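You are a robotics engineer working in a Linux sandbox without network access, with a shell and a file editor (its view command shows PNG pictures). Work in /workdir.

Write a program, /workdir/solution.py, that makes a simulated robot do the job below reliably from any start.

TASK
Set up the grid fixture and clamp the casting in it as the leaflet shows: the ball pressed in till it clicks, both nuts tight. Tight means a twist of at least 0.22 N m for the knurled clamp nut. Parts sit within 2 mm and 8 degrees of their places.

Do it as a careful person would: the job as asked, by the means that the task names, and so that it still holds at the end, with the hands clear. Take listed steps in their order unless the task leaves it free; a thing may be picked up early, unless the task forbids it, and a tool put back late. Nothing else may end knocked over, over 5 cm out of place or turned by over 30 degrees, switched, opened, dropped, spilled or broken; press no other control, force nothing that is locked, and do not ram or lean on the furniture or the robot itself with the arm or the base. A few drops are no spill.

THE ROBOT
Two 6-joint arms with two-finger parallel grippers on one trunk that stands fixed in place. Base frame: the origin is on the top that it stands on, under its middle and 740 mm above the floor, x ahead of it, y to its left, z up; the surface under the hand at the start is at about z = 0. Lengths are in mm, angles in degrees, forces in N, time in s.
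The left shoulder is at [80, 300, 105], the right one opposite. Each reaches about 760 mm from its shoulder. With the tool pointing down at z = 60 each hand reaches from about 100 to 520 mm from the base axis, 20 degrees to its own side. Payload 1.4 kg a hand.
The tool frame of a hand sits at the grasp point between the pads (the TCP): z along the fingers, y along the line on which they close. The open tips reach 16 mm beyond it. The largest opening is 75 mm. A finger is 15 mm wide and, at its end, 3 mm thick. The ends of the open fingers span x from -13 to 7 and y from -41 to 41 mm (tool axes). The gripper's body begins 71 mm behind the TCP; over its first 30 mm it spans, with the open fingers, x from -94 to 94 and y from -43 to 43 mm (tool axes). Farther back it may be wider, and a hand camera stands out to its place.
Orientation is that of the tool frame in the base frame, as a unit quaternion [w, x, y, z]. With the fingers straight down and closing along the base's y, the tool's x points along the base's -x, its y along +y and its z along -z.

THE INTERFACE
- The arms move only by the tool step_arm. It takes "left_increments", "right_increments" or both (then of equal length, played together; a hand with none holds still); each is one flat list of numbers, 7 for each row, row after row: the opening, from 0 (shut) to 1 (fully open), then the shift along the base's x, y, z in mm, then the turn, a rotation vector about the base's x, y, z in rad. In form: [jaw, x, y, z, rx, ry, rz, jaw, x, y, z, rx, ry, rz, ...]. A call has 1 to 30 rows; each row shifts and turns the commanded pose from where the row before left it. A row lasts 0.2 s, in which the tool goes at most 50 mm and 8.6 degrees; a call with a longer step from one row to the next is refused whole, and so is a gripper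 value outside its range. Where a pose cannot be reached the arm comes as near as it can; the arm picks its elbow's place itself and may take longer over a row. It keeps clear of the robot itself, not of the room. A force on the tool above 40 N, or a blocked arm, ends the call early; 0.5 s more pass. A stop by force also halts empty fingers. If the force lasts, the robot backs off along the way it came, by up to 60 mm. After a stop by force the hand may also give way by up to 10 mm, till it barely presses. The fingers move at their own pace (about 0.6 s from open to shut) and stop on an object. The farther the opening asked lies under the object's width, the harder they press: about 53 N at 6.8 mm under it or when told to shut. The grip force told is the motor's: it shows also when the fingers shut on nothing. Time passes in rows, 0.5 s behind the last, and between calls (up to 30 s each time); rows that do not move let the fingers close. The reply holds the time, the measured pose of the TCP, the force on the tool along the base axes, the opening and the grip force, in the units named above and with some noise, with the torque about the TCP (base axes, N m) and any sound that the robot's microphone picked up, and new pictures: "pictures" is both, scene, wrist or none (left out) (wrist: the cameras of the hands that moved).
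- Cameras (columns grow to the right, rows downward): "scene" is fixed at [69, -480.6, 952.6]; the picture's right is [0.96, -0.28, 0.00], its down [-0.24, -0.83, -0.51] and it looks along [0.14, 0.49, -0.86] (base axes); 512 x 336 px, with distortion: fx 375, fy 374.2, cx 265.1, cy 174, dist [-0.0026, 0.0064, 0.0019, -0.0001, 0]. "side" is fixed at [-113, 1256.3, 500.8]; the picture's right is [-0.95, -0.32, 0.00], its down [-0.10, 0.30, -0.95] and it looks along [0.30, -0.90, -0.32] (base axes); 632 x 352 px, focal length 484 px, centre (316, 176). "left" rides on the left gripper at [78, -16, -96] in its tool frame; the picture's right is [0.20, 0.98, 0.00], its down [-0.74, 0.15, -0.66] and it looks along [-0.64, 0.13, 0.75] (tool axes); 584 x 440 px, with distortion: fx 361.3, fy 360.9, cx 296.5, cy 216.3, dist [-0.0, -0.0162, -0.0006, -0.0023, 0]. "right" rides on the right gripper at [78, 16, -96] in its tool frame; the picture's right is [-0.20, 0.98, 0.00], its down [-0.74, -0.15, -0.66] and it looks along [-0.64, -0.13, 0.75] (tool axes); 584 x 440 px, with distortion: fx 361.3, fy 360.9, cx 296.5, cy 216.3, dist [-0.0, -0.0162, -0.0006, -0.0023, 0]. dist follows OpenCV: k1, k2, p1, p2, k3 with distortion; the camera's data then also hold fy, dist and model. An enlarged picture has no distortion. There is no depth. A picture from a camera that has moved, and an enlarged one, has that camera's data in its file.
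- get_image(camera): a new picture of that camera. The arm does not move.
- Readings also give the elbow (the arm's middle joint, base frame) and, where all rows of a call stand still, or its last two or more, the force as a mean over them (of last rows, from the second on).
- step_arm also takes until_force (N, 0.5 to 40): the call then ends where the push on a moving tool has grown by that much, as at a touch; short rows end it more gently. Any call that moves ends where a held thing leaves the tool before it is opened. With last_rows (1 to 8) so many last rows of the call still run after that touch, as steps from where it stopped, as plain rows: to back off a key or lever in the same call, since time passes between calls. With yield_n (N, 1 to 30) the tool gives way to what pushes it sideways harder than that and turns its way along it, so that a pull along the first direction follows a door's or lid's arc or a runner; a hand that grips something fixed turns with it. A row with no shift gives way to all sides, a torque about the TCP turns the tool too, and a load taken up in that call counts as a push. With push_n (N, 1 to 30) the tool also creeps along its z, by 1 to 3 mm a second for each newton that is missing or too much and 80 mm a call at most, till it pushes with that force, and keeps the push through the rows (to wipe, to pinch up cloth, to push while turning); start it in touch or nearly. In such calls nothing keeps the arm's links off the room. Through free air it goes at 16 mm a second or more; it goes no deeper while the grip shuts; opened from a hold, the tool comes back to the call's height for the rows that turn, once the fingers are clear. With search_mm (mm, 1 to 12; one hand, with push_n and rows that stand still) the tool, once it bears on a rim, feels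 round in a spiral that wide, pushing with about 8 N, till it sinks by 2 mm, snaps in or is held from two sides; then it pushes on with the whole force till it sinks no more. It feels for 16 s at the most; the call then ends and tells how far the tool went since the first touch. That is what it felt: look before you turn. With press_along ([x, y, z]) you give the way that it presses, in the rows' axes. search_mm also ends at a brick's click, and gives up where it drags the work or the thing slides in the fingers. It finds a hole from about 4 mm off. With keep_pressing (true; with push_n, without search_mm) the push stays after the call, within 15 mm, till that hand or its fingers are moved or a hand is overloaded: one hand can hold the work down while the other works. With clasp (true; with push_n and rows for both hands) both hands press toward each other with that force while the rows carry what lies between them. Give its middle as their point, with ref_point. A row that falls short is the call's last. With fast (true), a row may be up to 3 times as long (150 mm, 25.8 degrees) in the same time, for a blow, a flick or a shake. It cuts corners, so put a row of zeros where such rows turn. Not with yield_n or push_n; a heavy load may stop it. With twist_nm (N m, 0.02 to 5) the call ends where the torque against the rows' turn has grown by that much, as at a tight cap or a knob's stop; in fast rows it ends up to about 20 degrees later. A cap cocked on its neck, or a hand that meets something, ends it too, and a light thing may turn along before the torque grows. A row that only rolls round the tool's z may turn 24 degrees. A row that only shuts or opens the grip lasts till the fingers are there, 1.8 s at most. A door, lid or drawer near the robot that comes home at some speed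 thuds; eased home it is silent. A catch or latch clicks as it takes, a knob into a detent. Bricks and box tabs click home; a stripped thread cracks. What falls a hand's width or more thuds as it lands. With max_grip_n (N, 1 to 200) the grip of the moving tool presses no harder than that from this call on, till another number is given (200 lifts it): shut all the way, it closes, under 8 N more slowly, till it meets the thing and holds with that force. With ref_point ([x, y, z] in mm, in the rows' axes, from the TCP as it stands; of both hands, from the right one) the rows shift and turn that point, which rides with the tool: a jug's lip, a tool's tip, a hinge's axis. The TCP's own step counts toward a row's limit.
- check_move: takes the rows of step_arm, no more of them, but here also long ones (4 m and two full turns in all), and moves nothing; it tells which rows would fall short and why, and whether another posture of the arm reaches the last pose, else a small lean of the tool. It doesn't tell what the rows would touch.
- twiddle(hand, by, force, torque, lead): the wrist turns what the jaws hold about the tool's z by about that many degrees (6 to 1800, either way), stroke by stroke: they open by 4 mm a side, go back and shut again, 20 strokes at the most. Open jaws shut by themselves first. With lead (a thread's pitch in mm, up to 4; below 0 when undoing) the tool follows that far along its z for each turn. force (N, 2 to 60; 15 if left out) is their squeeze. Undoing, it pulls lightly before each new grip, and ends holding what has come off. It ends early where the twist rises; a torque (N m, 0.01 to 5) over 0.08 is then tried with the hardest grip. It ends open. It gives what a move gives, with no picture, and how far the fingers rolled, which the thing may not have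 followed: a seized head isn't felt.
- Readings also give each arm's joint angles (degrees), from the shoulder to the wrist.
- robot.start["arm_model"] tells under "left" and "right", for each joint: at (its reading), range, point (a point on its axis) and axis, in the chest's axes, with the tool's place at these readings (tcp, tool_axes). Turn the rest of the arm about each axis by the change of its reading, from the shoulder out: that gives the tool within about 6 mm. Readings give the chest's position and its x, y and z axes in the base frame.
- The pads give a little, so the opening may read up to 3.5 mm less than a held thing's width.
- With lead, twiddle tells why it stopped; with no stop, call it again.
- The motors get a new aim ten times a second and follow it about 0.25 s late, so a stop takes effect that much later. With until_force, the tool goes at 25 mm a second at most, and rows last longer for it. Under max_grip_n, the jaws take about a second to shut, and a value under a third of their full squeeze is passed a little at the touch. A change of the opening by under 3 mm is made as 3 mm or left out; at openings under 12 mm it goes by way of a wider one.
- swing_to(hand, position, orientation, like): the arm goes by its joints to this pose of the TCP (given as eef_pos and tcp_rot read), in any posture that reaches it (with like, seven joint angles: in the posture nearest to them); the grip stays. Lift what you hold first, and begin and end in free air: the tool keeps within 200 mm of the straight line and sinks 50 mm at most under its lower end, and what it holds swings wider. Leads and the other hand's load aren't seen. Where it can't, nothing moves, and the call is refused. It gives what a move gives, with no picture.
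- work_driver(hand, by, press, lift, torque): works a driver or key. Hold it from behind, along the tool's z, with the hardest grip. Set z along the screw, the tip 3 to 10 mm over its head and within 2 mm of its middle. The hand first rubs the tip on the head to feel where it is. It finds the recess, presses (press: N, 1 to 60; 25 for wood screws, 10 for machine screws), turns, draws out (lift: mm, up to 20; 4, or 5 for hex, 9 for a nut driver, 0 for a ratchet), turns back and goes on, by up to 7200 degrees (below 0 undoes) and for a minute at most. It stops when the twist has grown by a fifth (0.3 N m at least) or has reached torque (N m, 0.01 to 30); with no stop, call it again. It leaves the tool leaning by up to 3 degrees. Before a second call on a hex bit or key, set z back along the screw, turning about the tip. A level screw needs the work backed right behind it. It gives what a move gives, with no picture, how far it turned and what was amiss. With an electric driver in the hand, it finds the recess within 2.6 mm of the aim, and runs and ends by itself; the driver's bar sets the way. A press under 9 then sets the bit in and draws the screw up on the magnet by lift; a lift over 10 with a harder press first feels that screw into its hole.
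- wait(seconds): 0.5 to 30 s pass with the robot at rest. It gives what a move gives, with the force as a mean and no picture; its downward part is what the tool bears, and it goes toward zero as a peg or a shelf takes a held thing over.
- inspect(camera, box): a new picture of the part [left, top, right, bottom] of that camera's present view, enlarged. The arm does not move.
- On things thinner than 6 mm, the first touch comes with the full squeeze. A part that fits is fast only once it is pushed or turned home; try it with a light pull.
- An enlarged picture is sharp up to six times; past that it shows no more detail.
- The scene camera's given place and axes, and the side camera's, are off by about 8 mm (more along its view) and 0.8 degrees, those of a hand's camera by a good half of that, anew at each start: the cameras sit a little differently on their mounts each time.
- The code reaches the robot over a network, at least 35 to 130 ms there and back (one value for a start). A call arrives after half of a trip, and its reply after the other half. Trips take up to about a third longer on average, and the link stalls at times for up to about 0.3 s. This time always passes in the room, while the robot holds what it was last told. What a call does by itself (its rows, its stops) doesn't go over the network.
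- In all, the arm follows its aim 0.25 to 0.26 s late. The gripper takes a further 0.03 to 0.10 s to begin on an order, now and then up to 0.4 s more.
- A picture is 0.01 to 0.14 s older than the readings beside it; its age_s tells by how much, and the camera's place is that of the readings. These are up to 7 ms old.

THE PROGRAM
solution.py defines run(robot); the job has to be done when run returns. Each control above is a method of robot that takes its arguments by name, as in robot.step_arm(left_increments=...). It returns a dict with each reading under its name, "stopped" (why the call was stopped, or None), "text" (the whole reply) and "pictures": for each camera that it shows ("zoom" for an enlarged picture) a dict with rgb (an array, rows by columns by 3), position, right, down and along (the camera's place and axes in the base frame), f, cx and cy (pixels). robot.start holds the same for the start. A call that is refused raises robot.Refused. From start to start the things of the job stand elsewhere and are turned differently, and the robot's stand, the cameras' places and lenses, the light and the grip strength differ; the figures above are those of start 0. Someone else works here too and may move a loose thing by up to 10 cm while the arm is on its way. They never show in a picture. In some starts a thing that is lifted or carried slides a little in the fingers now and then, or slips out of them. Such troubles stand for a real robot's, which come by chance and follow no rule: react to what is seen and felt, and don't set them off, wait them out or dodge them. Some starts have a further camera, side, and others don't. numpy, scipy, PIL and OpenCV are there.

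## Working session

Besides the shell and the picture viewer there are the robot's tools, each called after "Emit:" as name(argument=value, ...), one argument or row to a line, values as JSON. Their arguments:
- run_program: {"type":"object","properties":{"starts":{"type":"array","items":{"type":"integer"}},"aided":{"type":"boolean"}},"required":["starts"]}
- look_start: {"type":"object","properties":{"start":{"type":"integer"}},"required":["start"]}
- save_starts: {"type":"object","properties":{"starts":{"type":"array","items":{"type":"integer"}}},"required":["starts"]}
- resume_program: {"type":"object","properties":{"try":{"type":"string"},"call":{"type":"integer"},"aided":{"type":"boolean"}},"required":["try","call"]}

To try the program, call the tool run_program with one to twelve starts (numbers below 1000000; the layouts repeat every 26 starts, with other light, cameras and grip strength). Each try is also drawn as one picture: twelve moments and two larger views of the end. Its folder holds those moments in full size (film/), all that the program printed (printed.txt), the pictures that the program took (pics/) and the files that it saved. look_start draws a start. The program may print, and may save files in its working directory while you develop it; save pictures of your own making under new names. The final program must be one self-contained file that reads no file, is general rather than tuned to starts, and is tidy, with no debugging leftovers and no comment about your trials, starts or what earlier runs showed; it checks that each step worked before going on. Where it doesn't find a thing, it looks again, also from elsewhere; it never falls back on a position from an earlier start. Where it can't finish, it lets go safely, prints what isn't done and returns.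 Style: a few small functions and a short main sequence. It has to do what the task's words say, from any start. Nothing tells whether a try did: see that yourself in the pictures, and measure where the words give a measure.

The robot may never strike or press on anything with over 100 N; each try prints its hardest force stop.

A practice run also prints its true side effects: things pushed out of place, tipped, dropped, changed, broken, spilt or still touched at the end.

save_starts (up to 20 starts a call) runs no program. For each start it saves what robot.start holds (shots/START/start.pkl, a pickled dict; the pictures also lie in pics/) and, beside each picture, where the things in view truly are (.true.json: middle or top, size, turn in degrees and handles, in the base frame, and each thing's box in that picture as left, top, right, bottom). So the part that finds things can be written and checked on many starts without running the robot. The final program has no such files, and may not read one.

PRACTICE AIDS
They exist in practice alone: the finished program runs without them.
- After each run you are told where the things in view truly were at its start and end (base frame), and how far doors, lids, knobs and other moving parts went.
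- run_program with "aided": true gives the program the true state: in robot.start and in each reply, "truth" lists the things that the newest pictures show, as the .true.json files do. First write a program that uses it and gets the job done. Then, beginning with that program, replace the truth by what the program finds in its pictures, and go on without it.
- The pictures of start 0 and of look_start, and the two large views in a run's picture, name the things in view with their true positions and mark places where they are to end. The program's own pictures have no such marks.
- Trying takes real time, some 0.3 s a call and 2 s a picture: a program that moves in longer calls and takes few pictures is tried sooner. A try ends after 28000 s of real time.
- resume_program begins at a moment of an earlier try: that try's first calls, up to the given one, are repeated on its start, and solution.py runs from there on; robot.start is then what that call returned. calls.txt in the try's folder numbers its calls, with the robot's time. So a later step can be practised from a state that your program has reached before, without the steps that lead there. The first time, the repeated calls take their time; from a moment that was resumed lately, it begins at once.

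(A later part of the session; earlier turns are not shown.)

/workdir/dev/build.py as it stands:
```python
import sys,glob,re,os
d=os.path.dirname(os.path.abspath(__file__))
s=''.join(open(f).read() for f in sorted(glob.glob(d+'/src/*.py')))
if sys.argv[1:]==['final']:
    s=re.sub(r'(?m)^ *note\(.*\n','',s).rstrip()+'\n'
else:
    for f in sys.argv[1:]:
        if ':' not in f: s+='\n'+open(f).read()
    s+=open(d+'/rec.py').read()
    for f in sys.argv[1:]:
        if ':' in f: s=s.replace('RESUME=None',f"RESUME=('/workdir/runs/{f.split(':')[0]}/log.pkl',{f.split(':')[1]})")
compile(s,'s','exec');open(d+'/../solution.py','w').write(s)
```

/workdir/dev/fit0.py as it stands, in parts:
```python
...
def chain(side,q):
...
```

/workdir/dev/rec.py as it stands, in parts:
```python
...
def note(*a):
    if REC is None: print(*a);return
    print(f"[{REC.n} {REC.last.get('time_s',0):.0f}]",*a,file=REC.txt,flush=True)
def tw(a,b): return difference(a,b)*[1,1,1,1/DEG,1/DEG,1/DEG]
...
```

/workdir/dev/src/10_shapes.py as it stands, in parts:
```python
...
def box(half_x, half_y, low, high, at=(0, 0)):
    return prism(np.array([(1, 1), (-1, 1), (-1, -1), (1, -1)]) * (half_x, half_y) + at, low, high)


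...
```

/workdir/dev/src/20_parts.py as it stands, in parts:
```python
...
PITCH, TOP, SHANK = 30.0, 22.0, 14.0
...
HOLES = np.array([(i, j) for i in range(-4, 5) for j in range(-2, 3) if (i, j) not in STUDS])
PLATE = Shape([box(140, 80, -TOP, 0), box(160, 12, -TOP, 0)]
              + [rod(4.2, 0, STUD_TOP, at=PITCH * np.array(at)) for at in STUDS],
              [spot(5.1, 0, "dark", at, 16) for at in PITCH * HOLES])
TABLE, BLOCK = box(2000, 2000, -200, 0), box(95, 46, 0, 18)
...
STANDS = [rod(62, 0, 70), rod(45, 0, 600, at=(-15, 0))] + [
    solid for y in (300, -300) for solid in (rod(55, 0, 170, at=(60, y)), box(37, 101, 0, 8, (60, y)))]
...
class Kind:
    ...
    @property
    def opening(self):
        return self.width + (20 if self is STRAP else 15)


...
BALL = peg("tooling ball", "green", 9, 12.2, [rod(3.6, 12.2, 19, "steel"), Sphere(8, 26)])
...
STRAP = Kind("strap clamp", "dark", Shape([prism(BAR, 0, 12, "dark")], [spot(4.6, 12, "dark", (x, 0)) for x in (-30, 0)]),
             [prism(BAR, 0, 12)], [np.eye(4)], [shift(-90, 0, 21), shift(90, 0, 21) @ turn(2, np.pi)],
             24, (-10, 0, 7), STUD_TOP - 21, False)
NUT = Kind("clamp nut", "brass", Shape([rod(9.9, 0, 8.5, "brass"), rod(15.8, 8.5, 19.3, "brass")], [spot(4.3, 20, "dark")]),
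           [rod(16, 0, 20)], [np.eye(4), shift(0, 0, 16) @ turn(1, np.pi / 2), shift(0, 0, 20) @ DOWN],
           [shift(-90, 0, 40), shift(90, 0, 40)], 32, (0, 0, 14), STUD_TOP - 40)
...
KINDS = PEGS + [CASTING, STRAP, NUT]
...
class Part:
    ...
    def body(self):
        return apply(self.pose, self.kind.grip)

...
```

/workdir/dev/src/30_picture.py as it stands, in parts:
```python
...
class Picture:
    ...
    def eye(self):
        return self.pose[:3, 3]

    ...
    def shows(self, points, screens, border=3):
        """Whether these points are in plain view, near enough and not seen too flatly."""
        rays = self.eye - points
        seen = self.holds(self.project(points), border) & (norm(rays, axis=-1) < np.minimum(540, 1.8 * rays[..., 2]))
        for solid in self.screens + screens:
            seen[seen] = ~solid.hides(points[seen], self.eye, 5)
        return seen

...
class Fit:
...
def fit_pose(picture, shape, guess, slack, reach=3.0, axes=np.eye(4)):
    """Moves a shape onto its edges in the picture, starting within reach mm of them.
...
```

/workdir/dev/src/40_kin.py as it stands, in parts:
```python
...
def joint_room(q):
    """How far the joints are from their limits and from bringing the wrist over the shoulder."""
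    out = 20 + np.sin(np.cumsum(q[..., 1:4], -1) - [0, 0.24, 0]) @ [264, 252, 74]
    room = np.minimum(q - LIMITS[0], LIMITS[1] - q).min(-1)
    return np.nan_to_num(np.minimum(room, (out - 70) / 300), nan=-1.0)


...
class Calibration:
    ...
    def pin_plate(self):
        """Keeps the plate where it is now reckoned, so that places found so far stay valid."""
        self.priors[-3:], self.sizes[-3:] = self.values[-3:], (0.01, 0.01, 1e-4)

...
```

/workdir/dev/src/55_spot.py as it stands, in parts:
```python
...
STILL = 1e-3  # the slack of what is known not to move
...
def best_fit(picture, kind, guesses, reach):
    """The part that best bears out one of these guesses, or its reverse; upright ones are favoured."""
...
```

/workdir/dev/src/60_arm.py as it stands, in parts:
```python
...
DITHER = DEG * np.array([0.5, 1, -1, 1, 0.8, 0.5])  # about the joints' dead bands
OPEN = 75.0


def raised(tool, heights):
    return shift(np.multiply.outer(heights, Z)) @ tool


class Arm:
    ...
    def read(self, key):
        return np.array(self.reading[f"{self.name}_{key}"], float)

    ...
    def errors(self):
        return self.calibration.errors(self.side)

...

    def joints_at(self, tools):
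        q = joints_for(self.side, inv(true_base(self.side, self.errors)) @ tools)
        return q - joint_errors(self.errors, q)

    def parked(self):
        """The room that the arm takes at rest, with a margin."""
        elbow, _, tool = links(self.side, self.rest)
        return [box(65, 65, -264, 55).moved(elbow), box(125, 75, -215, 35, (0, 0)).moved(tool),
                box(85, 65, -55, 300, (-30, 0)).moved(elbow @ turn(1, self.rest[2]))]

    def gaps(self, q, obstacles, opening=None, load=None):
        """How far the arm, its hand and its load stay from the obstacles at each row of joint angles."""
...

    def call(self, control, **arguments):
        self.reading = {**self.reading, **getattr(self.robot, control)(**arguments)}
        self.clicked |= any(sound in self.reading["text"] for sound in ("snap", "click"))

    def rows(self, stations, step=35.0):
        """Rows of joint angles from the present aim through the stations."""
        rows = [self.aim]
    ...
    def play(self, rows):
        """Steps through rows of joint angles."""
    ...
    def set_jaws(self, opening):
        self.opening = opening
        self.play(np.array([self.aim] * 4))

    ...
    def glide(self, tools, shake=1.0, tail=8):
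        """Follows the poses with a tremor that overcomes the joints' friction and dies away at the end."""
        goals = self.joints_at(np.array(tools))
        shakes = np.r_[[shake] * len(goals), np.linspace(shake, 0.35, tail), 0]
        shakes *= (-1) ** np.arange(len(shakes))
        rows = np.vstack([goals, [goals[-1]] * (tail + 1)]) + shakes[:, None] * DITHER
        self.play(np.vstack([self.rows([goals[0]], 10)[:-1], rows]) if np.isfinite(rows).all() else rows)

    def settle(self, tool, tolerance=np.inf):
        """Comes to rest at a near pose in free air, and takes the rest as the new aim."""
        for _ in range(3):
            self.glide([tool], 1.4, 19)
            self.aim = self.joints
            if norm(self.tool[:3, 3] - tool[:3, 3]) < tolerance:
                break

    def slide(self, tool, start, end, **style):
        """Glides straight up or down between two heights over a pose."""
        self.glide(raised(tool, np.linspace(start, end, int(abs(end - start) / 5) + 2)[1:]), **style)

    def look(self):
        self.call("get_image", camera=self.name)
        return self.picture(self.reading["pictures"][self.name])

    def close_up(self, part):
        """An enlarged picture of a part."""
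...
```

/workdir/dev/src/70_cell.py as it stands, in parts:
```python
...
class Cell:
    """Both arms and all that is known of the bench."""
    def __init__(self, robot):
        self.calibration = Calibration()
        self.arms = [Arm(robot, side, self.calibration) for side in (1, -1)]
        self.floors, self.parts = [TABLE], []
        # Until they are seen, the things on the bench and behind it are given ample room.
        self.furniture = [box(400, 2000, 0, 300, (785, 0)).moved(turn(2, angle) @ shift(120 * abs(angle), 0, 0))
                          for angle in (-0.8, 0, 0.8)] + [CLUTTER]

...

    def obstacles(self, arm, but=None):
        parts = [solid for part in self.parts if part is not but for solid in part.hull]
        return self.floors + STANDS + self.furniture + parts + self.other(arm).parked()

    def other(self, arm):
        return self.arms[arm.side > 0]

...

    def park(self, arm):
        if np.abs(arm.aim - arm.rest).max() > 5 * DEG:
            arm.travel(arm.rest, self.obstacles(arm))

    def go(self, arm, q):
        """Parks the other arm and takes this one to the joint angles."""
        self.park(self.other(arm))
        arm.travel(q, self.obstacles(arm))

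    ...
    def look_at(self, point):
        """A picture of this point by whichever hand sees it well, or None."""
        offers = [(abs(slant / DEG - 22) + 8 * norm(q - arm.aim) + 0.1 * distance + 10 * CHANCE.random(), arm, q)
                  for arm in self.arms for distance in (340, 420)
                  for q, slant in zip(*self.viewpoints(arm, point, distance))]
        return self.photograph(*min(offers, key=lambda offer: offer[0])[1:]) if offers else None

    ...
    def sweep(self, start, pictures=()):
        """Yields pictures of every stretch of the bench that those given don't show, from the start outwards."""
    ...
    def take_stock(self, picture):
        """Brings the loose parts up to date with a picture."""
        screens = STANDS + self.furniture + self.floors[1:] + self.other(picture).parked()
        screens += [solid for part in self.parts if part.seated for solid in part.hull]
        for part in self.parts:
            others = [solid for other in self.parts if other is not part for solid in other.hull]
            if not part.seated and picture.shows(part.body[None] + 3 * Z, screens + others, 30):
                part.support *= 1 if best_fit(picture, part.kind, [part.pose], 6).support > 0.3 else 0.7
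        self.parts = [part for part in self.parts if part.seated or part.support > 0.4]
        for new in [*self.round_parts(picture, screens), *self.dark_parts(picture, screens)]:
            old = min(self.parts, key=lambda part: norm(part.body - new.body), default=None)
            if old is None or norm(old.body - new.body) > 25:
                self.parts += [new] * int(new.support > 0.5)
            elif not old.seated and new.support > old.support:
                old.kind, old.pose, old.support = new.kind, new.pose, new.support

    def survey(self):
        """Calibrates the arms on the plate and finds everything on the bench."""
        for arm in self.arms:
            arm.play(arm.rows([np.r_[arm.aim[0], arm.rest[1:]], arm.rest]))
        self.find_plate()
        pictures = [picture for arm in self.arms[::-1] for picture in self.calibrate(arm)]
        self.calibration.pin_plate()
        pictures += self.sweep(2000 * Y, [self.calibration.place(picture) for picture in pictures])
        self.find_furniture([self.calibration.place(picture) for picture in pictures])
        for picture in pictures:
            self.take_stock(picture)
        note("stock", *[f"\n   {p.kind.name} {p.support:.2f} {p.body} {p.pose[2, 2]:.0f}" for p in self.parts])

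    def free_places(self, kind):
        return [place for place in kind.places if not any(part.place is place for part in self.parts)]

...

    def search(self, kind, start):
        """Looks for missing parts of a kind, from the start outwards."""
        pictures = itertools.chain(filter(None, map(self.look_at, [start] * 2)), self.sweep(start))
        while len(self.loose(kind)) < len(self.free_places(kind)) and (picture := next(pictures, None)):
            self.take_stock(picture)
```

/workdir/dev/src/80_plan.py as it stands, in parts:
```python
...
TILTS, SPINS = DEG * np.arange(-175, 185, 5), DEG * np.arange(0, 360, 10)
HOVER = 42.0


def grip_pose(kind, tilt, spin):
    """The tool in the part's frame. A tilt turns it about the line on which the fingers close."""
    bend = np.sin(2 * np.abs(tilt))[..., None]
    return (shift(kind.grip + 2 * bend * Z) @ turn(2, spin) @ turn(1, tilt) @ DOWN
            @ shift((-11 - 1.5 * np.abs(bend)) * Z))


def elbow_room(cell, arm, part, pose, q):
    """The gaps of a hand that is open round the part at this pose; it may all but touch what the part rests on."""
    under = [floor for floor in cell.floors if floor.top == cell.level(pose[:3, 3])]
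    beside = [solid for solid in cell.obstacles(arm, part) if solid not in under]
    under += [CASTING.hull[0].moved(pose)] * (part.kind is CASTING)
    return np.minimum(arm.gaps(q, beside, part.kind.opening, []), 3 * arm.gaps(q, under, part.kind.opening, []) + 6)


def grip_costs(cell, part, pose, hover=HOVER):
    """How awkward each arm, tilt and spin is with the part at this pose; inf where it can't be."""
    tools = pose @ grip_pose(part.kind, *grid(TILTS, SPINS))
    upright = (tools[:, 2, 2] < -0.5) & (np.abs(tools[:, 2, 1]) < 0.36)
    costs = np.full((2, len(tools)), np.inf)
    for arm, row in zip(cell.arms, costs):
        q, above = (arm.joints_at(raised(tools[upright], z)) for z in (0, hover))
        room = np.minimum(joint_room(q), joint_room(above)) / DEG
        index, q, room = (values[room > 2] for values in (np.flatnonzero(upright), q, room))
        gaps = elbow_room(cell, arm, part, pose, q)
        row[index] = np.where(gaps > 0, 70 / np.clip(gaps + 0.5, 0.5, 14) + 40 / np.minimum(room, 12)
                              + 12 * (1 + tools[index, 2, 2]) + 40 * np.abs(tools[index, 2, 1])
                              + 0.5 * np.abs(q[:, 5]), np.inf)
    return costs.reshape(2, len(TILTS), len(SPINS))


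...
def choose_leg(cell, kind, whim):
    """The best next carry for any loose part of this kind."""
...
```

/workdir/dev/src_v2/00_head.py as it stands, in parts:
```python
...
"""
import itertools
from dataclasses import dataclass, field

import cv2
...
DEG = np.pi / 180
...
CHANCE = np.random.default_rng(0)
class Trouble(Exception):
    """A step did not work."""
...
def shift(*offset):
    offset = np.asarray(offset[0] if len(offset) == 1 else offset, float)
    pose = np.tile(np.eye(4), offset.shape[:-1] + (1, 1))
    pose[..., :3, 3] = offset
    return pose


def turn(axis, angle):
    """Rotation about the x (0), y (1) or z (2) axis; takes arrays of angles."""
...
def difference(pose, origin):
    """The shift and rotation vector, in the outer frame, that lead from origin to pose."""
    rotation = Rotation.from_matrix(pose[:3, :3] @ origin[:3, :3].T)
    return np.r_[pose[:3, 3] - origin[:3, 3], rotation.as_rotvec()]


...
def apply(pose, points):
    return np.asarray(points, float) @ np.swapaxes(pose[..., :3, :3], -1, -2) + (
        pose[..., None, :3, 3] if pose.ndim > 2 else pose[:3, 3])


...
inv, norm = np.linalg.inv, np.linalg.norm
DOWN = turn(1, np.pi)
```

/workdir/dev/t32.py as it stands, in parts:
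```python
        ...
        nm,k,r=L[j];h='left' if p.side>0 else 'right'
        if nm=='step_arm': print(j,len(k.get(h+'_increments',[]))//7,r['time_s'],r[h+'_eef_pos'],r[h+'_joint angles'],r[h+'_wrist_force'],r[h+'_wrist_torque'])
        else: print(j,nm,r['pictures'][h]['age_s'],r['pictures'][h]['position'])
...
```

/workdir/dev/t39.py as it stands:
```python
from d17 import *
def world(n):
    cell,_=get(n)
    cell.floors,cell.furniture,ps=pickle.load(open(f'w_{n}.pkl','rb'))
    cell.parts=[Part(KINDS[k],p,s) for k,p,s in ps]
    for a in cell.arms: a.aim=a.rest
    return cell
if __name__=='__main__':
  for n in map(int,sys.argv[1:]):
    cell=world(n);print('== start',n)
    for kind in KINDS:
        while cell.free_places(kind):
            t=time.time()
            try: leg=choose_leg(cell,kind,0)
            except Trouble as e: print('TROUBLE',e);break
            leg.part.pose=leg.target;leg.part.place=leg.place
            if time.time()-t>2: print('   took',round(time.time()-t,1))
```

```bash
cd /workdir/dev; cp -r src src_v3
python3 - <<'EOF'
import re
def sub(f,a,b):
    s=open(f).read();assert s.count(a)==1,(f,a,s.count(a));open(f,'w').write(s.replace(a,b))
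sub('src/20_parts.py','box(160, 12, -TOP, 0)','box(162, 11, -TOP, -13)')
sub('src/20_parts.py','''    def opening(self):
        return self.width + (20 if self is STRAP else 15)''','''    def opening(self):
        """The least opening that is safe round the part."""
        return self.width + (18 if self is STRAP else 8)''')
sub('src/80_plan.py','70 / np.clip(gaps + 0.5, 0.5, 14)','80 / np.clip(gaps, 0.5, 16)')
sub('src/60_arm.py','''    def call(self, control, **arguments):
        self.reading = {**self.reading, **getattr(self.robot, control)(**arguments)}
''','''    def call(self, control, **arguments):
        try:
            self.reading = {**self.reading, **getattr(self.robot, control)(**arguments)}
        except self.robot.Refused as refusal:
            raise Trouble(f"the {self.name} arm refused: {refusal}") from None
''')
sub('src/60_arm.py','''    def joints_at(self, tools):''','''    def grips(self, kind):
        return abs(self.read("grip_width") - kind.width + 0.5) < 3.5 and self.read("grip_force") > 10

    def joints_at(self, tools):''')
sub('src/60_arm.py','''    def look(self):''','''    def let_go(self, opening):
        """Opens the fingers and lifts them clear, as far as the arm reaches straight up."""
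        self.part = None
        self.set_jaws(min(opening, OPEN))
        tools = raised(self.tool, np.linspace(0, HOVER, 8))
        self.glide(tools[:max(1, np.cumprod(joint_room(self.joints_at(tools)) > -2 * DEG).sum())], tail=3)

    def look(self):''')
sub('src/60_arm.py','OPEN = 75.0\n','OPEN, HOVER = 75.0, 42.0\n')
sub('src/80_plan.py','HOVER = 42.0\n','')
sub('src/70_cell.py','''        self.floors, self.parts = [TABLE], []
''','''        self.floors, self.parts, self.busy_at = [TABLE], [], None
''')
sub('src/70_cell.py','''    def search(self, kind, start):
        """Looks for missing parts of a kind, from the start outwards."""
        pictures = itertools.chain(filter(None, map(self.look_at, [start] * 2)), self.sweep(start))
''','''    def search(self, kind):
        """Looks for missing parts of a kind, from where a hand was last busy outwards."""
        start = self.busy_at * [1, 1, 0]
        pictures = itertools.chain(filter(None, map(self.look_at, [start] * 2)), self.sweep(start))
''')
sub('src/70_cell.py','''        self.calibration.pin_plate()
''','''        self.calibration.pin_plate()
        self.busy_at = self.plate[:3, 3]
''')
sub('src/70_cell.py','''    def park(self, arm):''','''    def hover(self, arm, tool, height=HOVER):
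        """Brings a hand to rest straight over a pose."""
        self.go(arm, arm.joints_at(raised(tool, height)))
        arm.settle(raised(tool, height))

    def park(self, arm):''')
sub('src/00_head.py','from dataclasses import dataclass, field','from dataclasses import dataclass, field, replace')
s=open('src/80_plan.py').read()
open('src/80_plan.py','w').write(s.rstrip()+'\n\n\n')
for f in('src/55_spot.py','src/70_cell.py'):
    s=open(f).read();open(f,'w').write(s.rstrip()+'\n\n\n')
EOF
cat > src/85_carry.py <<'EOF'
# ---------------------------------------------------------------- measuring at close range

def spun_like(kind, pose, other):
    """The same pose; that of a round part is spun about its axis to lie nearest to the other."""
    between = inv(pose) @ other
    return pose @ turn(2, kind.round * np.arctan2(between[1, 0] - between[0, 1], between[0, 0] + between[1, 1]))


def sight_loose(cell, arm, part):
    """Measures a loose part from the hand that hovers over it."""
    expected, part.support = part.pose, 0.45
    cell.take_stock(arm.look())
    if part in cell.parts:
        picture = arm.close_up(part)
        picture.screens += cell.floors[1:] + cell.hulls(part)
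        guesses = [shift(x, y, 0) @ part.pose for x, y in ((0, 0), (4, 0), (-4, 0), (0, 4), (0, -4))]
        seen = best_fit(picture, part.kind, guesses, 3)
        note("loose", part.kind.name, round(part.support, 2), round(seen.support, 2), tw(spun_like(part.kind, seen.pose, expected), expected))
        if seen.support > 0.3:
            part.pose, part.support = spun_like(part.kind, seen.pose, expected), max(seen.support, 0.6)
            return
        cell.parts.remove(part)
    raise Trouble(f"the {part.kind.name} is no longer where it was")


def sight_plate(cell, arm):
    """The plate's pose as this hand sees it, which takes out what is left of the arm's errors."""
    picture = arm.look()
    picture.screens += [solid.moved(picture.tool) for solid in arm.load] + cell.hulls()
    fit = fit_pose(picture, PLATE, cell.plate, [3] * 3 + [0.5 * DEG] * 3, 5)
    note("  plate", round(fit.support, 2), fit.count, tw(fit.pose, cell.plate))
    return fit.pose if fit.support > 0.5 and fit.count > 30 else cell.plate


def sight_held(arm):
    """Measures how the part sits in the fingers, where it may have slid."""
    kind = arm.part.kind
    if not arm.grips(kind):
        raise Trouble(f"the {kind.name} has slipped out")
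    picture = arm.close_up(Part(kind, arm.tool @ arm.held))
    best, pads = Fit(picture.tool @ arm.held, 0.2), picture.tool @ shift(11 * Z)
    for drop, swing in itertools.product((0, 5, 10), DEG * np.array([0, -12, 12])):
        guess = raised(pads @ turn(1, swing) @ shift(-11 * Z) @ arm.held, -drop)
        fit = fit_pose(picture, kind.shape, guess, [2, 1, 2, DEG, 4 * DEG, DEG], 3, picture.tool)
        if fit.support - 0.08 * bool(drop or swing) > best.support:
            best = fit
    note("  held", round(best.support, 2), best.count, tw(inv(picture.tool) @ best.pose, arm.held))
    arm.held = inv(picture.tool) @ best.pose


def sight_seated(cell, arm, part):
    """Measures a part at its place; gives that place as the hand sees it, and the part's offset from it."""
    plate, picture = sight_plate(cell, arm), arm.close_up(part)
    to_local = plate @ inv(cell.plate)
    picture.screens += [solid.moved(plate) for solid in PLATE.solids]
    picture.screens += [solid.moved(to_local) for solid in cell.hulls(part)]
    slack = [1, 1, 4, DEG, DEG, STILL if part.kind.round else 2 * DEG]
    fit = max((fit_pose(picture, part.kind.shape, raised(to_local @ part.pose, z), slack) for z in (0, 4, 9)),
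              key=lambda fit: fit.support)
    part.pose, part.support = inv(to_local) @ fit.pose, fit.support
    note("  seated", part.kind.name, round(fit.support, 2), fit.count, tw(inv(plate @ part.place) @ fit.pose, np.eye(4)))
    return plate @ part.place, (inv(plate @ part.place) @ fit.pose)[:3, 3]


def confirm(cell, arm, part):
    """Makes sure, from several sides if need be, that a part sits in its place."""
    for _ in range(3):
        offset = sight_seated(cell, arm, part)[1]
        if part.support > 0.3 and norm(offset[:2]) < 2 and offset[2] < 2.5:
            return
        part.pose = cell.plate @ part.place if part.support < 0.5 else part.pose
        picture = cell.look_at(part.body)
        arm = cell.arms[picture.side < 0] if picture else arm
    part.place = None
    if part.support < 0.5:
        cell.parts.remove(part)
    raise Trouble(f"the {part.kind.name} did not sit in its place")


# ---------------------------------------------------------------- carrying

def roomy_opening(cell, arm, part, pose, tool):
    """The opening that shares the room between the part and its neighbours; None if there is none."""
    q = arm.joints_at(tool[None])
    gap = elbow_room(cell, arm, part, pose, q)[0] if joint_room(q)[0] > 0 else -np.inf
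    return part.kind.opening + np.clip(gap - 2, 0, 10) if gap > -1.5 else None


def take(cell, leg):
    """Picks the part up; False if it turns out to lie otherwise than planned."""
    arm, part, planned = leg.arm, leg.part, leg.part.pose
    arm.opening, cell.busy_at = OPEN, part.body
    cell.hover(arm, planned @ leg.grip)
    sight_loose(cell, arm, part)
    tool, moved = part.pose @ leg.grip, difference(part.pose, planned)
    opening = roomy_opening(cell, arm, part, part.pose, tool)
    if not opening or norm(moved[:3]) > 12 or norm(moved[3:]) > 12 * DEG or part.kind is not leg.kind:
        return False
    arm.opening = opening
    arm.slide(tool, HOVER, 0, shake=1.1)
    note("  at grip", round(opening), tw(arm.tool, tool), arm.read("wrist_force"))
    arm.set_jaws(0)
    if not arm.grips(part.kind):
        raise Trouble(f"the fingers missed the {part.kind.name}")
    held = inv(arm.tool) @ tool @ inv(leg.release)
    arm.part, arm.held = part, shift(-apply(held, part.kind.grip) * Y) @ held
    cell.parts.remove(part)
    arm.play(arm.joints_at(raised(tool, np.linspace(0, HOVER, 5)[1:])))
    return True


def line_up(cell, leg, height):
    """The tool pose that brings the part onto its target, measured from this height over it."""
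    arm = leg.arm
    arm.settle(raised(leg.target @ leg.release, height))
    sight_held(arm)
    target = leg.target if leg.place is None else sight_plate(cell, arm) @ leg.place
    pose = spun_like(leg.kind, target @ inv(np.eye(4)), leg.target @ leg.release @ arm.held)
    return pose @ inv(arm.held)


def insert(cell, leg):
    """Feels the part into its place with a light push and a small spiral."""
    arm, entry, turns = leg.arm, leg.kind.entry, np.arange(20)
    spiral = turn(2, 2.4 * turns)[:, :3, 0] * np.sqrt(np.clip((turns - 3) / 9, 0, 1))[:, None]
    heights = np.linspace(entry + 4, max(entry - 13, -3), len(turns))
    for width in (1.2, 1.2, 1.8, 2.5, 2.5):
        tool = line_up(cell, leg, entry + 20)
        arm.settle(raised(tool, entry + 4), 0.7)
        note("  over", tw(arm.tool, raised(tool, entry + 4)))
        arm.glide(shift(width * spiral) @ raised(tool, heights), tail=2)
        note("  down", tw(arm.tool, tool), arm.read("wrist_force"))
        if difference(arm.tool, tool)[2] < max(entry - 3, 3):
            arm.glide(raised(tool, np.linspace(heights[-1], -3, 8)), 0.9, 2)
            note("  home", tw(arm.tool, tool), arm.read("wrist_force"))
            if difference(arm.tool, tool)[2] < 4.5:
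                return
        arm.slide(tool, heights[-1], entry + 15, tail=1)
    raise Trouble(f"the {leg.kind.name} did not go into its place")


def put(cell, leg):
    """Takes the held part to its target and lets go of it there."""
    arm, part, tool = leg.arm, leg.part, leg.target @ leg.release
    if leg.place is None:
        cell.go(arm, arm.joints_at(raised(tool, HOVER)))
        tool = line_up(cell, leg, 25)
        arm.slide(tool, 25, -2)
    else:
        cell.go(arm, arm.joints_at(raised(tool, part.kind.entry + 25)))
        insert(cell, leg)
    opening = roomy_opening(cell, arm, part, leg.target, tool) or part.kind.opening
    part.pose, part.place, cell.busy_at = leg.target, leg.place, leg.target[:3, 3]
    cell.parts.append(part)
    arm.let_go(opening)


def carry(cell, leg):
    """Makes one leg of a part's way; a part that can't be delivered is put back."""
    if take(cell, leg):
        origin = leg.part.pose @ leg.grip @ inv(leg.release)
        try:
            put(cell, leg)
        except Trouble:
            if leg.arm.part and leg.arm.grips(leg.kind):
                leg.arm.rise()
                put(cell, replace(leg, target=origin, place=None))
            raise
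        if leg.part.seated:
            confirm(cell, leg.arm, leg.part)


EOF
cat > src/90_job.py <<'EOF'
# ---------------------------------------------------------------- pressing and screwing

SEAT, TIGHT, THREAD = -7.0, 0.37, 1.25  # the nut's last offset, the twist as read, and the pitch


def press_home(cell, ball):
    """Presses on top of the ball, with the fingertips a little apart, till it clicks."""
    costs = grip_costs(cell, ball, raised(ball.pose, 30)) + 60 * np.abs(TILTS)[:, None] + CHANCE.random((2, 1, 36))
    side, tilt, spin = np.unravel_index(costs.argmin(), costs.shape)
    arm, touch = cell.arms[side], shift(0, 0, 26) @ turn(2, SPINS[spin]) @ turn(1, TILTS[tilt]) @ DOWN @ shift(-23.4 * Z)
    arm.opening = OPEN
    cell.hover(arm, ball.pose @ touch, 20)
    tool = sight_seated(cell, arm, ball)[0] @ touch
    arm.opening = 6
    arm.settle(raised(tool, 5), 0.7)
    for depth in range(0, 48, 4):
        arm.glide(raised(tool, [2 - depth, -depth]), 0.6, 2)
        note("  press", depth, tw(arm.tool, tool), arm.read("wrist_force"), arm.read("grip_width"))
        off = difference(arm.tool, tool)
        if arm.clicked or arm.read("wrist_force")[2] > 32 or norm(off[:3]) > 6:
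            break
    arm.slide(tool, -depth, HOVER, tail=2)
    confirm(cell, arm, ball)
    if not arm.clicked:
        raise Trouble("the ball did not click")


def best_stroke(cell, nut):
    """The arm and the grips, five degrees apart, of a long clockwise stroke round the nut."""
    spins, offers = DEG * np.arange(720, -1, -5), []
    for arm, tilt in itertools.product(cell.arms, DEG * np.arange(-30, 31, 5)):
        grips = grip_pose(NUT, np.full(len(spins), tilt), spins)
        q, above = (arm.joints_at(raised(cell.plate @ nut.place @ grips, z)) for z in (SEAT, HOVER))
        free = np.minimum(joint_room(q), joint_room(above)) > 5 * DEG
        free[free] = arm.gaps(q[free], cell.obstacles(arm, nut), NUT.width + 20) > 3
        for first, end in np.flatnonzero(np.diff(np.r_[0, free, 0])).reshape(-1, 2):
            spare = max(0, end - first - 40) // 2
            offers.append((min(end - first, 40) - 0.5 * abs(tilt) / DEG + CHANCE.random(), arm, grips[first + spare:end - spare]))
    if not offers:
        raise Trouble("no hand can turn the nut")
    return max(offers, key=lambda offer: offer[0])[1:]


def firm_stroke(arm, tools):
    """Turns on in small steps while feeling the twist; gives the last step and the greatest twist."""
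    step, twists = 0, [0.0]
    while step < len(tools) - 1 and twists[-1] < TIGHT:
        ahead = tools[step + 1:step + (4 if twists[-1] < 0.13 else 2)]
        arm.play(arm.joints_at(np.array([*ahead, ahead[-1], ahead[-1]])))
        step += len(ahead)
        twists.append(arm.read("wrist_torque")[2])
        note("    firm", step, twists[-1], tw(arm.tool, tools[step]), arm.read("grip_width"))
        if norm(difference(arm.tool, tools[step])[:3]) > 4 or not arm.grips(NUT):
            break
    return step, max(twists)


def tighten(cell, nut):
    """Runs a nut down its stud, stroke by stroke, and tightens it."""
    arm, grips = best_stroke(cell, nut)
    note("stroke", arm.name, len(grips), np.round(np.arccos(-grips[0, 2, 2]) / DEG))
    arm.opening, firm = NUT.width + 20, 0
    cell.hover(arm, nut.pose @ grips[0])
    place, offset = sight_seated(cell, arm, nut)
    arm.slide(raised(place, offset[2]) @ grips[0], HOVER, 0, shake=1.1)
    for _ in range(int(2000 / len(grips))):
        tools, twist = raised(place, offset[2]) @ grips, 0.0
        arm.set_jaws(0)
        if not arm.grips(NUT):
            raise Trouble("the fingers missed the nut")
        if offset[2] - SEAT > 0.8 + THREAD * len(grips) / 72:
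            step = len(tools) - 1
            arm.glide(raised(tools, -2), 0.6, 1)
        else:
            step, twist = firm_stroke(arm, tools)
        arm.set_jaws(NUT.width + 20)
        arm.glide(tools[step::-1], 0.7, 6)
        arm.aim = arm.joints
        place, offset = sight_seated(cell, arm, nut)
        firm += (twist >= TIGHT) + (twist >= 0.28)
        if firm >= 2 and offset[2] - SEAT < 1:
            return arm.let_go(NUT.width + 20)
    raise Trouble("the nut did not come tight")


# ---------------------------------------------------------------- the job

def recover(cell):
    """After a trouble, notes where a part was lost and takes the busy hand clear."""
    for arm in cell.arms:
        if arm.part:
            cell.busy_at = arm.tool[:3, 3]
        if np.abs(arm.aim - arm.rest).max() > 5 * DEG:
            with suppress(Trouble):
                arm.let_go(arm.read("grip_width") + 10)


def persist(cell, step, *arguments):
    """Repeats a step, with more and more varied grips, till it is done."""
    for troubles in range(8):
        try:
            return step(cell, *arguments, 4 * troubles)
        except Trouble as trouble:
            note("TROUBLE", trouble)
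            reason = trouble
            recover(cell)
    raise reason


def seat_one(cell, kind, whim):
    """Brings one more part of a kind to its place, and gives it."""
    for _ in range(7):
        cell.search(kind)
        leg = choose_leg(cell, kind, whim)
        carry(cell, leg)
        if leg.part.seated:
            return leg.part
    raise Trouble(f"the {kind.name} did not reach its place")


def run(robot):
    cell, steps = Cell(robot), [kind for kind in KINDS for _ in kind.places]
    try:
        cell.survey()
        while steps:
            part = persist(cell, seat_one, steps[0])
            if part.kind is BALL:
                persist(cell, lambda cell, whim: press_home(cell, part))
            if part.kind is NUT:
                persist(cell, lambda cell, whim: tighten(cell, part))
            steps.pop(0)
        print("The fixture is set up and the casting is clamped.")
    except Trouble as trouble:
        print(f"Stopped, as {trouble}. Not done: {', '.join(kind.name for kind in steps)}.")
    for arm in cell.arms:
        with suppress(Trouble):
            cell.park(arm)
EOF
python3 - <<'EOF'
def sub(f,a,b):
    s=open(f).read();assert s.count(a)==1,(f,a,s.count(a));open(f,'w').write(s.replace(a,b))
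sub('src/00_head.py','import itertools\n','import itertools\nfrom contextlib import suppress\n')
sub('src/60_arm.py','''    def let_go(self, opening):
        """Opens the fingers and lifts them clear, as far as the arm reaches straight up."""
        self.part = None
        self.set_jaws(min(opening, OPEN))
        tools = raised(self.tool, np.linspace(0, HOVER, 8))
        self.glide(tools[:max(1, np.cumprod(joint_room(self.joints_at(tools)) > -2 * DEG).sum())], tail=3)
''','''    def rise(self):
        """Lifts the hand clear, as far as the arm reaches straight up."""
        tools = raised(self.tool, np.linspace(0, HOVER, 8))
        self.glide(tools[:max(1, np.cumprod(joint_room(self.joints_at(tools)) > -2 * DEG).sum())], tail=3)

    def let_go(self, opening):
        self.part = None
        self.set_jaws(min(opening, OPEN))
        self.rise()
''')
sub('src/70_cell.py','''    def obstacles(self, arm, but=None):
        parts = [solid for part in self.parts if part is not but for solid in part.hull]
        return self.floors + STANDS + self.furniture + parts + self.other(arm).parked()
''','''    def hulls(self, but=None):
        return [solid for part in self.parts if part is not but for solid in part.hull]

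    def obstacles(self, arm, but=None):
        return self.floors + STANDS + self.furniture + self.hulls(but) + self.other(arm).parked()
''')
sub('src/70_cell.py','''            others = [solid for other in self.parts if other is not part for solid in other.hull]
            if not part.seated and picture.shows(part.body[None] + 3 * Z, screens + others, 30):''','''            if not part.seated and picture.shows(part.body[None] + 3 * Z, screens + self.hulls(part), 30):''')
sub('src/70_cell.py','''            if old is None or norm(old.body - new.body) > 25:
                self.parts += [new] * int(new.support > 0.5)
            elif not old.seated and new.support > old.support:
                old.kind, old.pose, old.support = new.kind, new.pose, new.support''','''            if old is None or norm(old.body - new.body) > 25:
                self.parts += [new] * int(new.support > 0.5)
            elif not old.seated and new.support > old.support and new.kind is old.kind:
                old.pose, old.support = new.pose, new.support
            elif not old.seated and new.support > old.support:
                self.parts[self.parts.index(old)] = new''')
s=open('src/85_carry.py').read()
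s=s.replace(' or part.kind is not leg.kind','').replace('leg.kind','leg.part.kind').replace('target @ inv(np.eye(4))','target')
open('src/85_carry.py','w').write(s)
EOF
export OMP_NUM_THREADS=1 OPENBLAS_NUM_THREADS=1; cat > t43.py <<'EOF'
from t39 import *
for n in map(int,sys.argv[1:]):
    cell=world(n);o=[]
    cell.furniture[1]=PLATE.solids[1].moved(cell.plate);lib.note=lambda *a:None
    for kind in KINDS:
        while cell.free_places(kind):
            try: leg=choose_leg(cell,kind,0)
            except Trouble as e: o.append('TROUBLE');break
            o.append(f"{kind.name.split()[-1]}:{leg.arm.name[0]}{leg.cost:.0f}"+('>' if leg.place is None else ''))
            leg.part.pose=leg.target;leg.part.place=leg.place
            if kind is NUT:
                a,g=best_stroke(cell,leg.part);o.append(f"[{a.name[0]}{len(g)}/{np.arccos(-g[0,2,2])/DEG:.0f}]")
    print(n,*o,flush=True)
EOF
(python3 t43.py 1 5 7 8 11 > /tmp/a.txt 2>&1 &  python3 t43.py 12 13 14 16 17 > /tmp/b.txt 2>&1; wait); cat /tmp/a.txt /tmp/b.txt
```

```text
1 pad:l18 pad:l19 pad:l60> pad:r31 pin:l18 pin:l19 post:l19 post:l23 ball:l222> ball:r29 casting:r20 clamp:r21 clamp:r24 nut:r17 [r40/0] nut:r20 [l41/5]
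5 pad:l18 pad:l19 pad:l99> pad:r35 pin:r18 pin:l19 post:l19 post:l24 ball:r67> ball:l34 casting:r19 clamp:r20 clamp:l21 nut:r17 [r40/0] nut:r18 [l41/5]
7 pad:l19 pad:l19 pad:r29 pin:r19 pin:l24 post:l19 post:r22 ball:r57> ball:r29 casting:r19 clamp:r20 clamp:r28 nut:r18 [r40/0] nut:r20 [l33/10]
8 pad:r18 pad:l19 pad:r21 pin:l20 pin:r20 post:r19 post:l22 ball:l69> ball:r34 casting:r26 clamp:r22 clamp:r52 nut:r18 [r38/5] nut:r23 [r24/15]
11 pad:r18 pad:l19 pad:l115> pad:l59> pad:r31 pin:r18 pin:l19 post:l19 post:r23 ball:l57> ball:r18 casting:r20 clamp:r21 clamp:r22 nut:r17 [r41/0] nut:r18 [r30/15]
12 pad:r18 pad:r19 pad:l20 pin:r19 pin:r19 post:r19 post:l46> post:r19 ball:l115> ball:r34 casting:r20 clamp:r20 clamp:r23 nut:r17 [r40/0] nut:r17 [r41/5]
13 pad:l18 pad:l19 pad:l20 pin:l18 pin:l21 post:l19 post:l35 ball:l35 casting:l19 clamp:l19 clamp:l40 nut:r18 [l32/10] nut:l20 [l41/0]
14 pad:r18 pad:l19 pad:l32 pin:r19 pin:r19 post:r19 post:r19 ball:l64> ball:r34 casting:r20 clamp:r21 TROUBLE nut:r19 [r36/5] nut:r23 [r27/20]
16 pad:r18 pad:r19 pad:r21 pin:r19 pin:r20 post:r21 post:l21 ball:r32 casting:r22 clamp:r23 clamp:r49 nut:r18 [r30/15] nut:r19 [r26/25]
17 pad:r19 pad:r19 pad:r23 pin:r18 pin:r23 post:r18 post:r21 ball:r51 casting:r20 clamp:r21 clamp:r51> clamp:r20 nut:r17 [r41/0] nut:r17 [r40/0]
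```

```bash
cd /workdir/dev; python3 build.py
```

```text
(no output)
```

Emit:
run_program(
  starts=[0,1,8],
)

```text
start 0: the program ran to its end; ended at 1914 s after 762 calls; force stops 0; side effects: none; picture: runs/023_start0/film.png
truly, at the start (base frame, mm): yellow rest pad middle [415.0, 449.0, 14.0], turned -64.0 degrees; yellow rest pad middle [190.0, 254.0, 14.0], turned -18.0 degrees; yellow rest pad middle [154.0, 162.0, 14.0], turned 31.0 degrees; blue locating pin middle [473.0, 181.0, 21.0], turned 113.0 degrees; blue locating pin middle [255.0, 358.0, 21.0], turned 153.0 degrees; red heel post middle [428.0, 298.0, 22.0], turned -160.0 degrees; red heel post middle [166.0, 434.0, 22.0], turned -19.0 degrees; bearing cover casting middle [490.0, -173.0, 13.0], turned 104.0 degrees; black strap clamp middle [194.0, -298.0, 6.0], turned -164.0 degrees; black strap clamp middle [189.0, -10.0, 6.0], turned 139.0 degrees; green tooling ball middle [514.0, 18.0, 9.0], turned 165.0 degrees; knurled clamp nut middle [359.0, -123.0, 10.0], turned 37.0 degrees; knurled clamp nut middle [482.0, -339.0, 10.0], turned -157.0 degrees; locator block middle [330.0, 360.0, 9.0], turned -90.0 degrees; fixture leaflet middle [662.0, 151.0, 133.0], turned -89.0 degrees
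truly, at the end (base frame, mm): yellow rest pad middle [320.0, 65.0, 22.0], turned -122.0 degrees; yellow rest pad middle [350.0, 5.0, 22.0], turned 23.0 degrees; yellow rest pad middle [350.0, 125.0, 22.0], turned 1.0 degrees; blue locating pin middle [380.0, 35.0, 29.0], turned 94.0 degrees; blue locating pin middle [380.0, 95.0, 29.0], turned 123.0 degrees; red heel post middle [350.0, -55.0, 30.0], turned 111.0 degrees; red heel post middle [350.0, 185.0, 30.0], turned -8.0 degrees; bearing cover casting middle [351.0, 66.0, 49.0], turned -91.0 degrees; black strap clamp middle [350.0, 159.0, 49.0], turned -89.0 degrees; black strap clamp middle [349.0, -29.0, 49.0], turned 90.0 degrees; green tooling ball middle [290.0, -25.0, 32.0], turned -124.0 degrees; knurled clamp nut middle [350.0, 155.0, 65.0], turned 46.0 degrees; knurled clamp nut middle [350.0, -25.0, 65.0], turned -148.0 degrees; locator block middle [330.0, 360.0, 9.0], turned -90.0 degrees
The fixture is set up and the casting is clamped.
calls 762 real 1237 cpu 85

start 1: the program ran to its end; ended at 1343 s after 548 calls; force stops 0; side effects: none; picture: runs/023_start1/film.png
truly, at the start (base frame, mm): yellow rest pad middle [471.0, 132.0, 14.0], turned -147.0 degrees; yellow rest pad middle [447.0, 271.0, 11.0], turned -112.0 degrees; yellow rest pad middle [232.0, 205.0, 14.0], turned 47.0 degrees; blue locating pin middle [328.0, 427.0, 21.0], turned -89.0 degrees; blue locating pin middle [215.0, 325.0, 21.0], turned 108.0 degrees; red heel post middle [236.0, 137.0, 22.0], turned -90.0 degrees; red heel post middle [422.0, 225.0, 22.0], turned 171.0 degrees; bearing cover casting middle [419.0, -295.0, 13.0], turned 133.0 degrees; black strap clamp middle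 [146.0, -206.0, 6.0], turned -61.0 degrees; black strap clamp middle [184.0, 53.0, 6.0], turned 42.0 degrees; green tooling ball middle [331.0, 143.0, 9.0], turned -156.0 degrees; knurled clamp nut middle [162.0, -281.0, 10.0], turned -103.0 degrees; knurled clamp nut middle [336.0, -461.0, 10.0], turned -135.0 degrees; locator block middle [330.0, 260.0, 9.0], turned -90.0 degrees; fixture leaflet middle [604.0, 80.0, 133.0], turned -91.0 degrees
truly, at the end (base frame, mm): yellow rest pad middle [350.0, 25.0, 22.0], turned -135.0 degrees; yellow rest pad middle [350.0, -95.0, 22.0], turned -169.0 degrees; yellow rest pad middle [320.0, -35.0, 22.0], turned 28.0 degrees; blue locating pin middle [380.0, -5.0, 29.0], turned -163.0 degrees; blue locating pin middle [380.0, -65.0, 29.0], turned 8.0 degrees; red heel post middle [350.0, 85.0, 30.0], turned 9.0 degrees; red heel post middle [350.0, -155.0, 30.0], turned 93.0 degrees; bearing cover casting middle [350.0, -35.0, 49.0], turned -90.0 degrees; black strap clamp middle [146.0, -206.0, 6.0], turned -61.0 degrees; black strap clamp middle [350.0, -128.0, 49.0], turned 90.0 degrees; green tooling ball middle [290.0, -125.0, 32.0], turned -35.0 degrees; knurled clamp nut middle [162.0, -281.0, 10.0], turned -103.0 degrees; knurled clamp nut middle [336.0, -461.0, 10.0], turned -135.0 degrees; locator block middle [330.0, 260.0, 9.0], turned -90.0 degrees
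Stopped, as the right arm: a pose was out of reach. Not done: strap clamp, clamp nut, clamp nut.
calls 548 real 861 cpu 122

start 8: the program ran to its end; ended at 1877 s after 739 calls; force stops 0; side effects: none; picture: runs/023_start8/film.png
truly, at the start (base frame, mm): yellow rest pad middle [398.0, 94.0, 14.0], turned -166.0 degrees; yellow rest pad middle [264.0, 100.0, 14.0], turned 110.0 degrees; yellow rest pad middle [248.0, -133.0, 14.0], turned 88.0 degrees; blue locating pin middle [41.0, -98.0, 21.0], turned -10.0 degrees; blue locating pin middle [383.0, 177.0, 21.0], turned 78.0 degrees; red heel post middle [227.0, 250.0, 22.0], turned -120.0 degrees; red heel post middle [302.0, 123.0, 22.0], turned -133.0 degrees; bearing cover casting middle [509.0, -496.0, 13.0], turned 164.0 degrees; black strap clamp middle [602.0, -342.0, 6.0], turned 87.0 degrees; black strap clamp middle [398.0, -346.0, 6.0], turned -1.0 degrees; green tooling ball middle [520.0, -37.0, 9.0], turned -68.0 degrees; knurled clamp nut middle [300.0, -285.0, 10.0], turned 61.0 degrees; knurled clamp nut middle [568.0, -112.0, 10.0], turned -40.0 degrees; locator block middle [191.0, 64.0, 9.0], turned -45.0 degrees; fixture leaflet middle [694.0, -7.0, 133.0], turned -49.0 degrees
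truly, at the end (base frame, mm): yellow rest pad middle [371.0, -88.0, 22.0], turned 179.0 degrees; yellow rest pad middle [456.0, -173.0, 22.0], turned 15.0 degrees; yellow rest pad middle [393.0, -152.0, 22.0], turned 73.0 degrees; blue locating pin middle [456.0, -131.0, 29.0], turned 115.0 degrees; blue locating pin middle [414.0, -88.0, 29.0], turned 74.0 degrees; red heel post middle [329.0, -46.0, 30.0], turned -175.0 degrees; red heel post middle [498.0, -216.0, 30.0], turned 122.0 degrees; bearing cover casting middle [413.0, -131.0, 49.0], turned -46.0 degrees; black strap clamp middle [479.0, -197.0, 49.0], turned 135.0 degrees; black strap clamp middle [348.0, -64.0, 49.0], turned -45.0 degrees; green tooling ball middle [435.0, -237.0, 32.0], turned -163.0 degrees; knurled clamp nut middle [350.0, -67.0, 65.0], turned 54.0 degrees; knurled clamp nut middle [477.0, -194.0, 65.0], turned -102.0 degrees
The fixture is set up and the casting is clamped.
calls 739 real 1207 cpu 73
```

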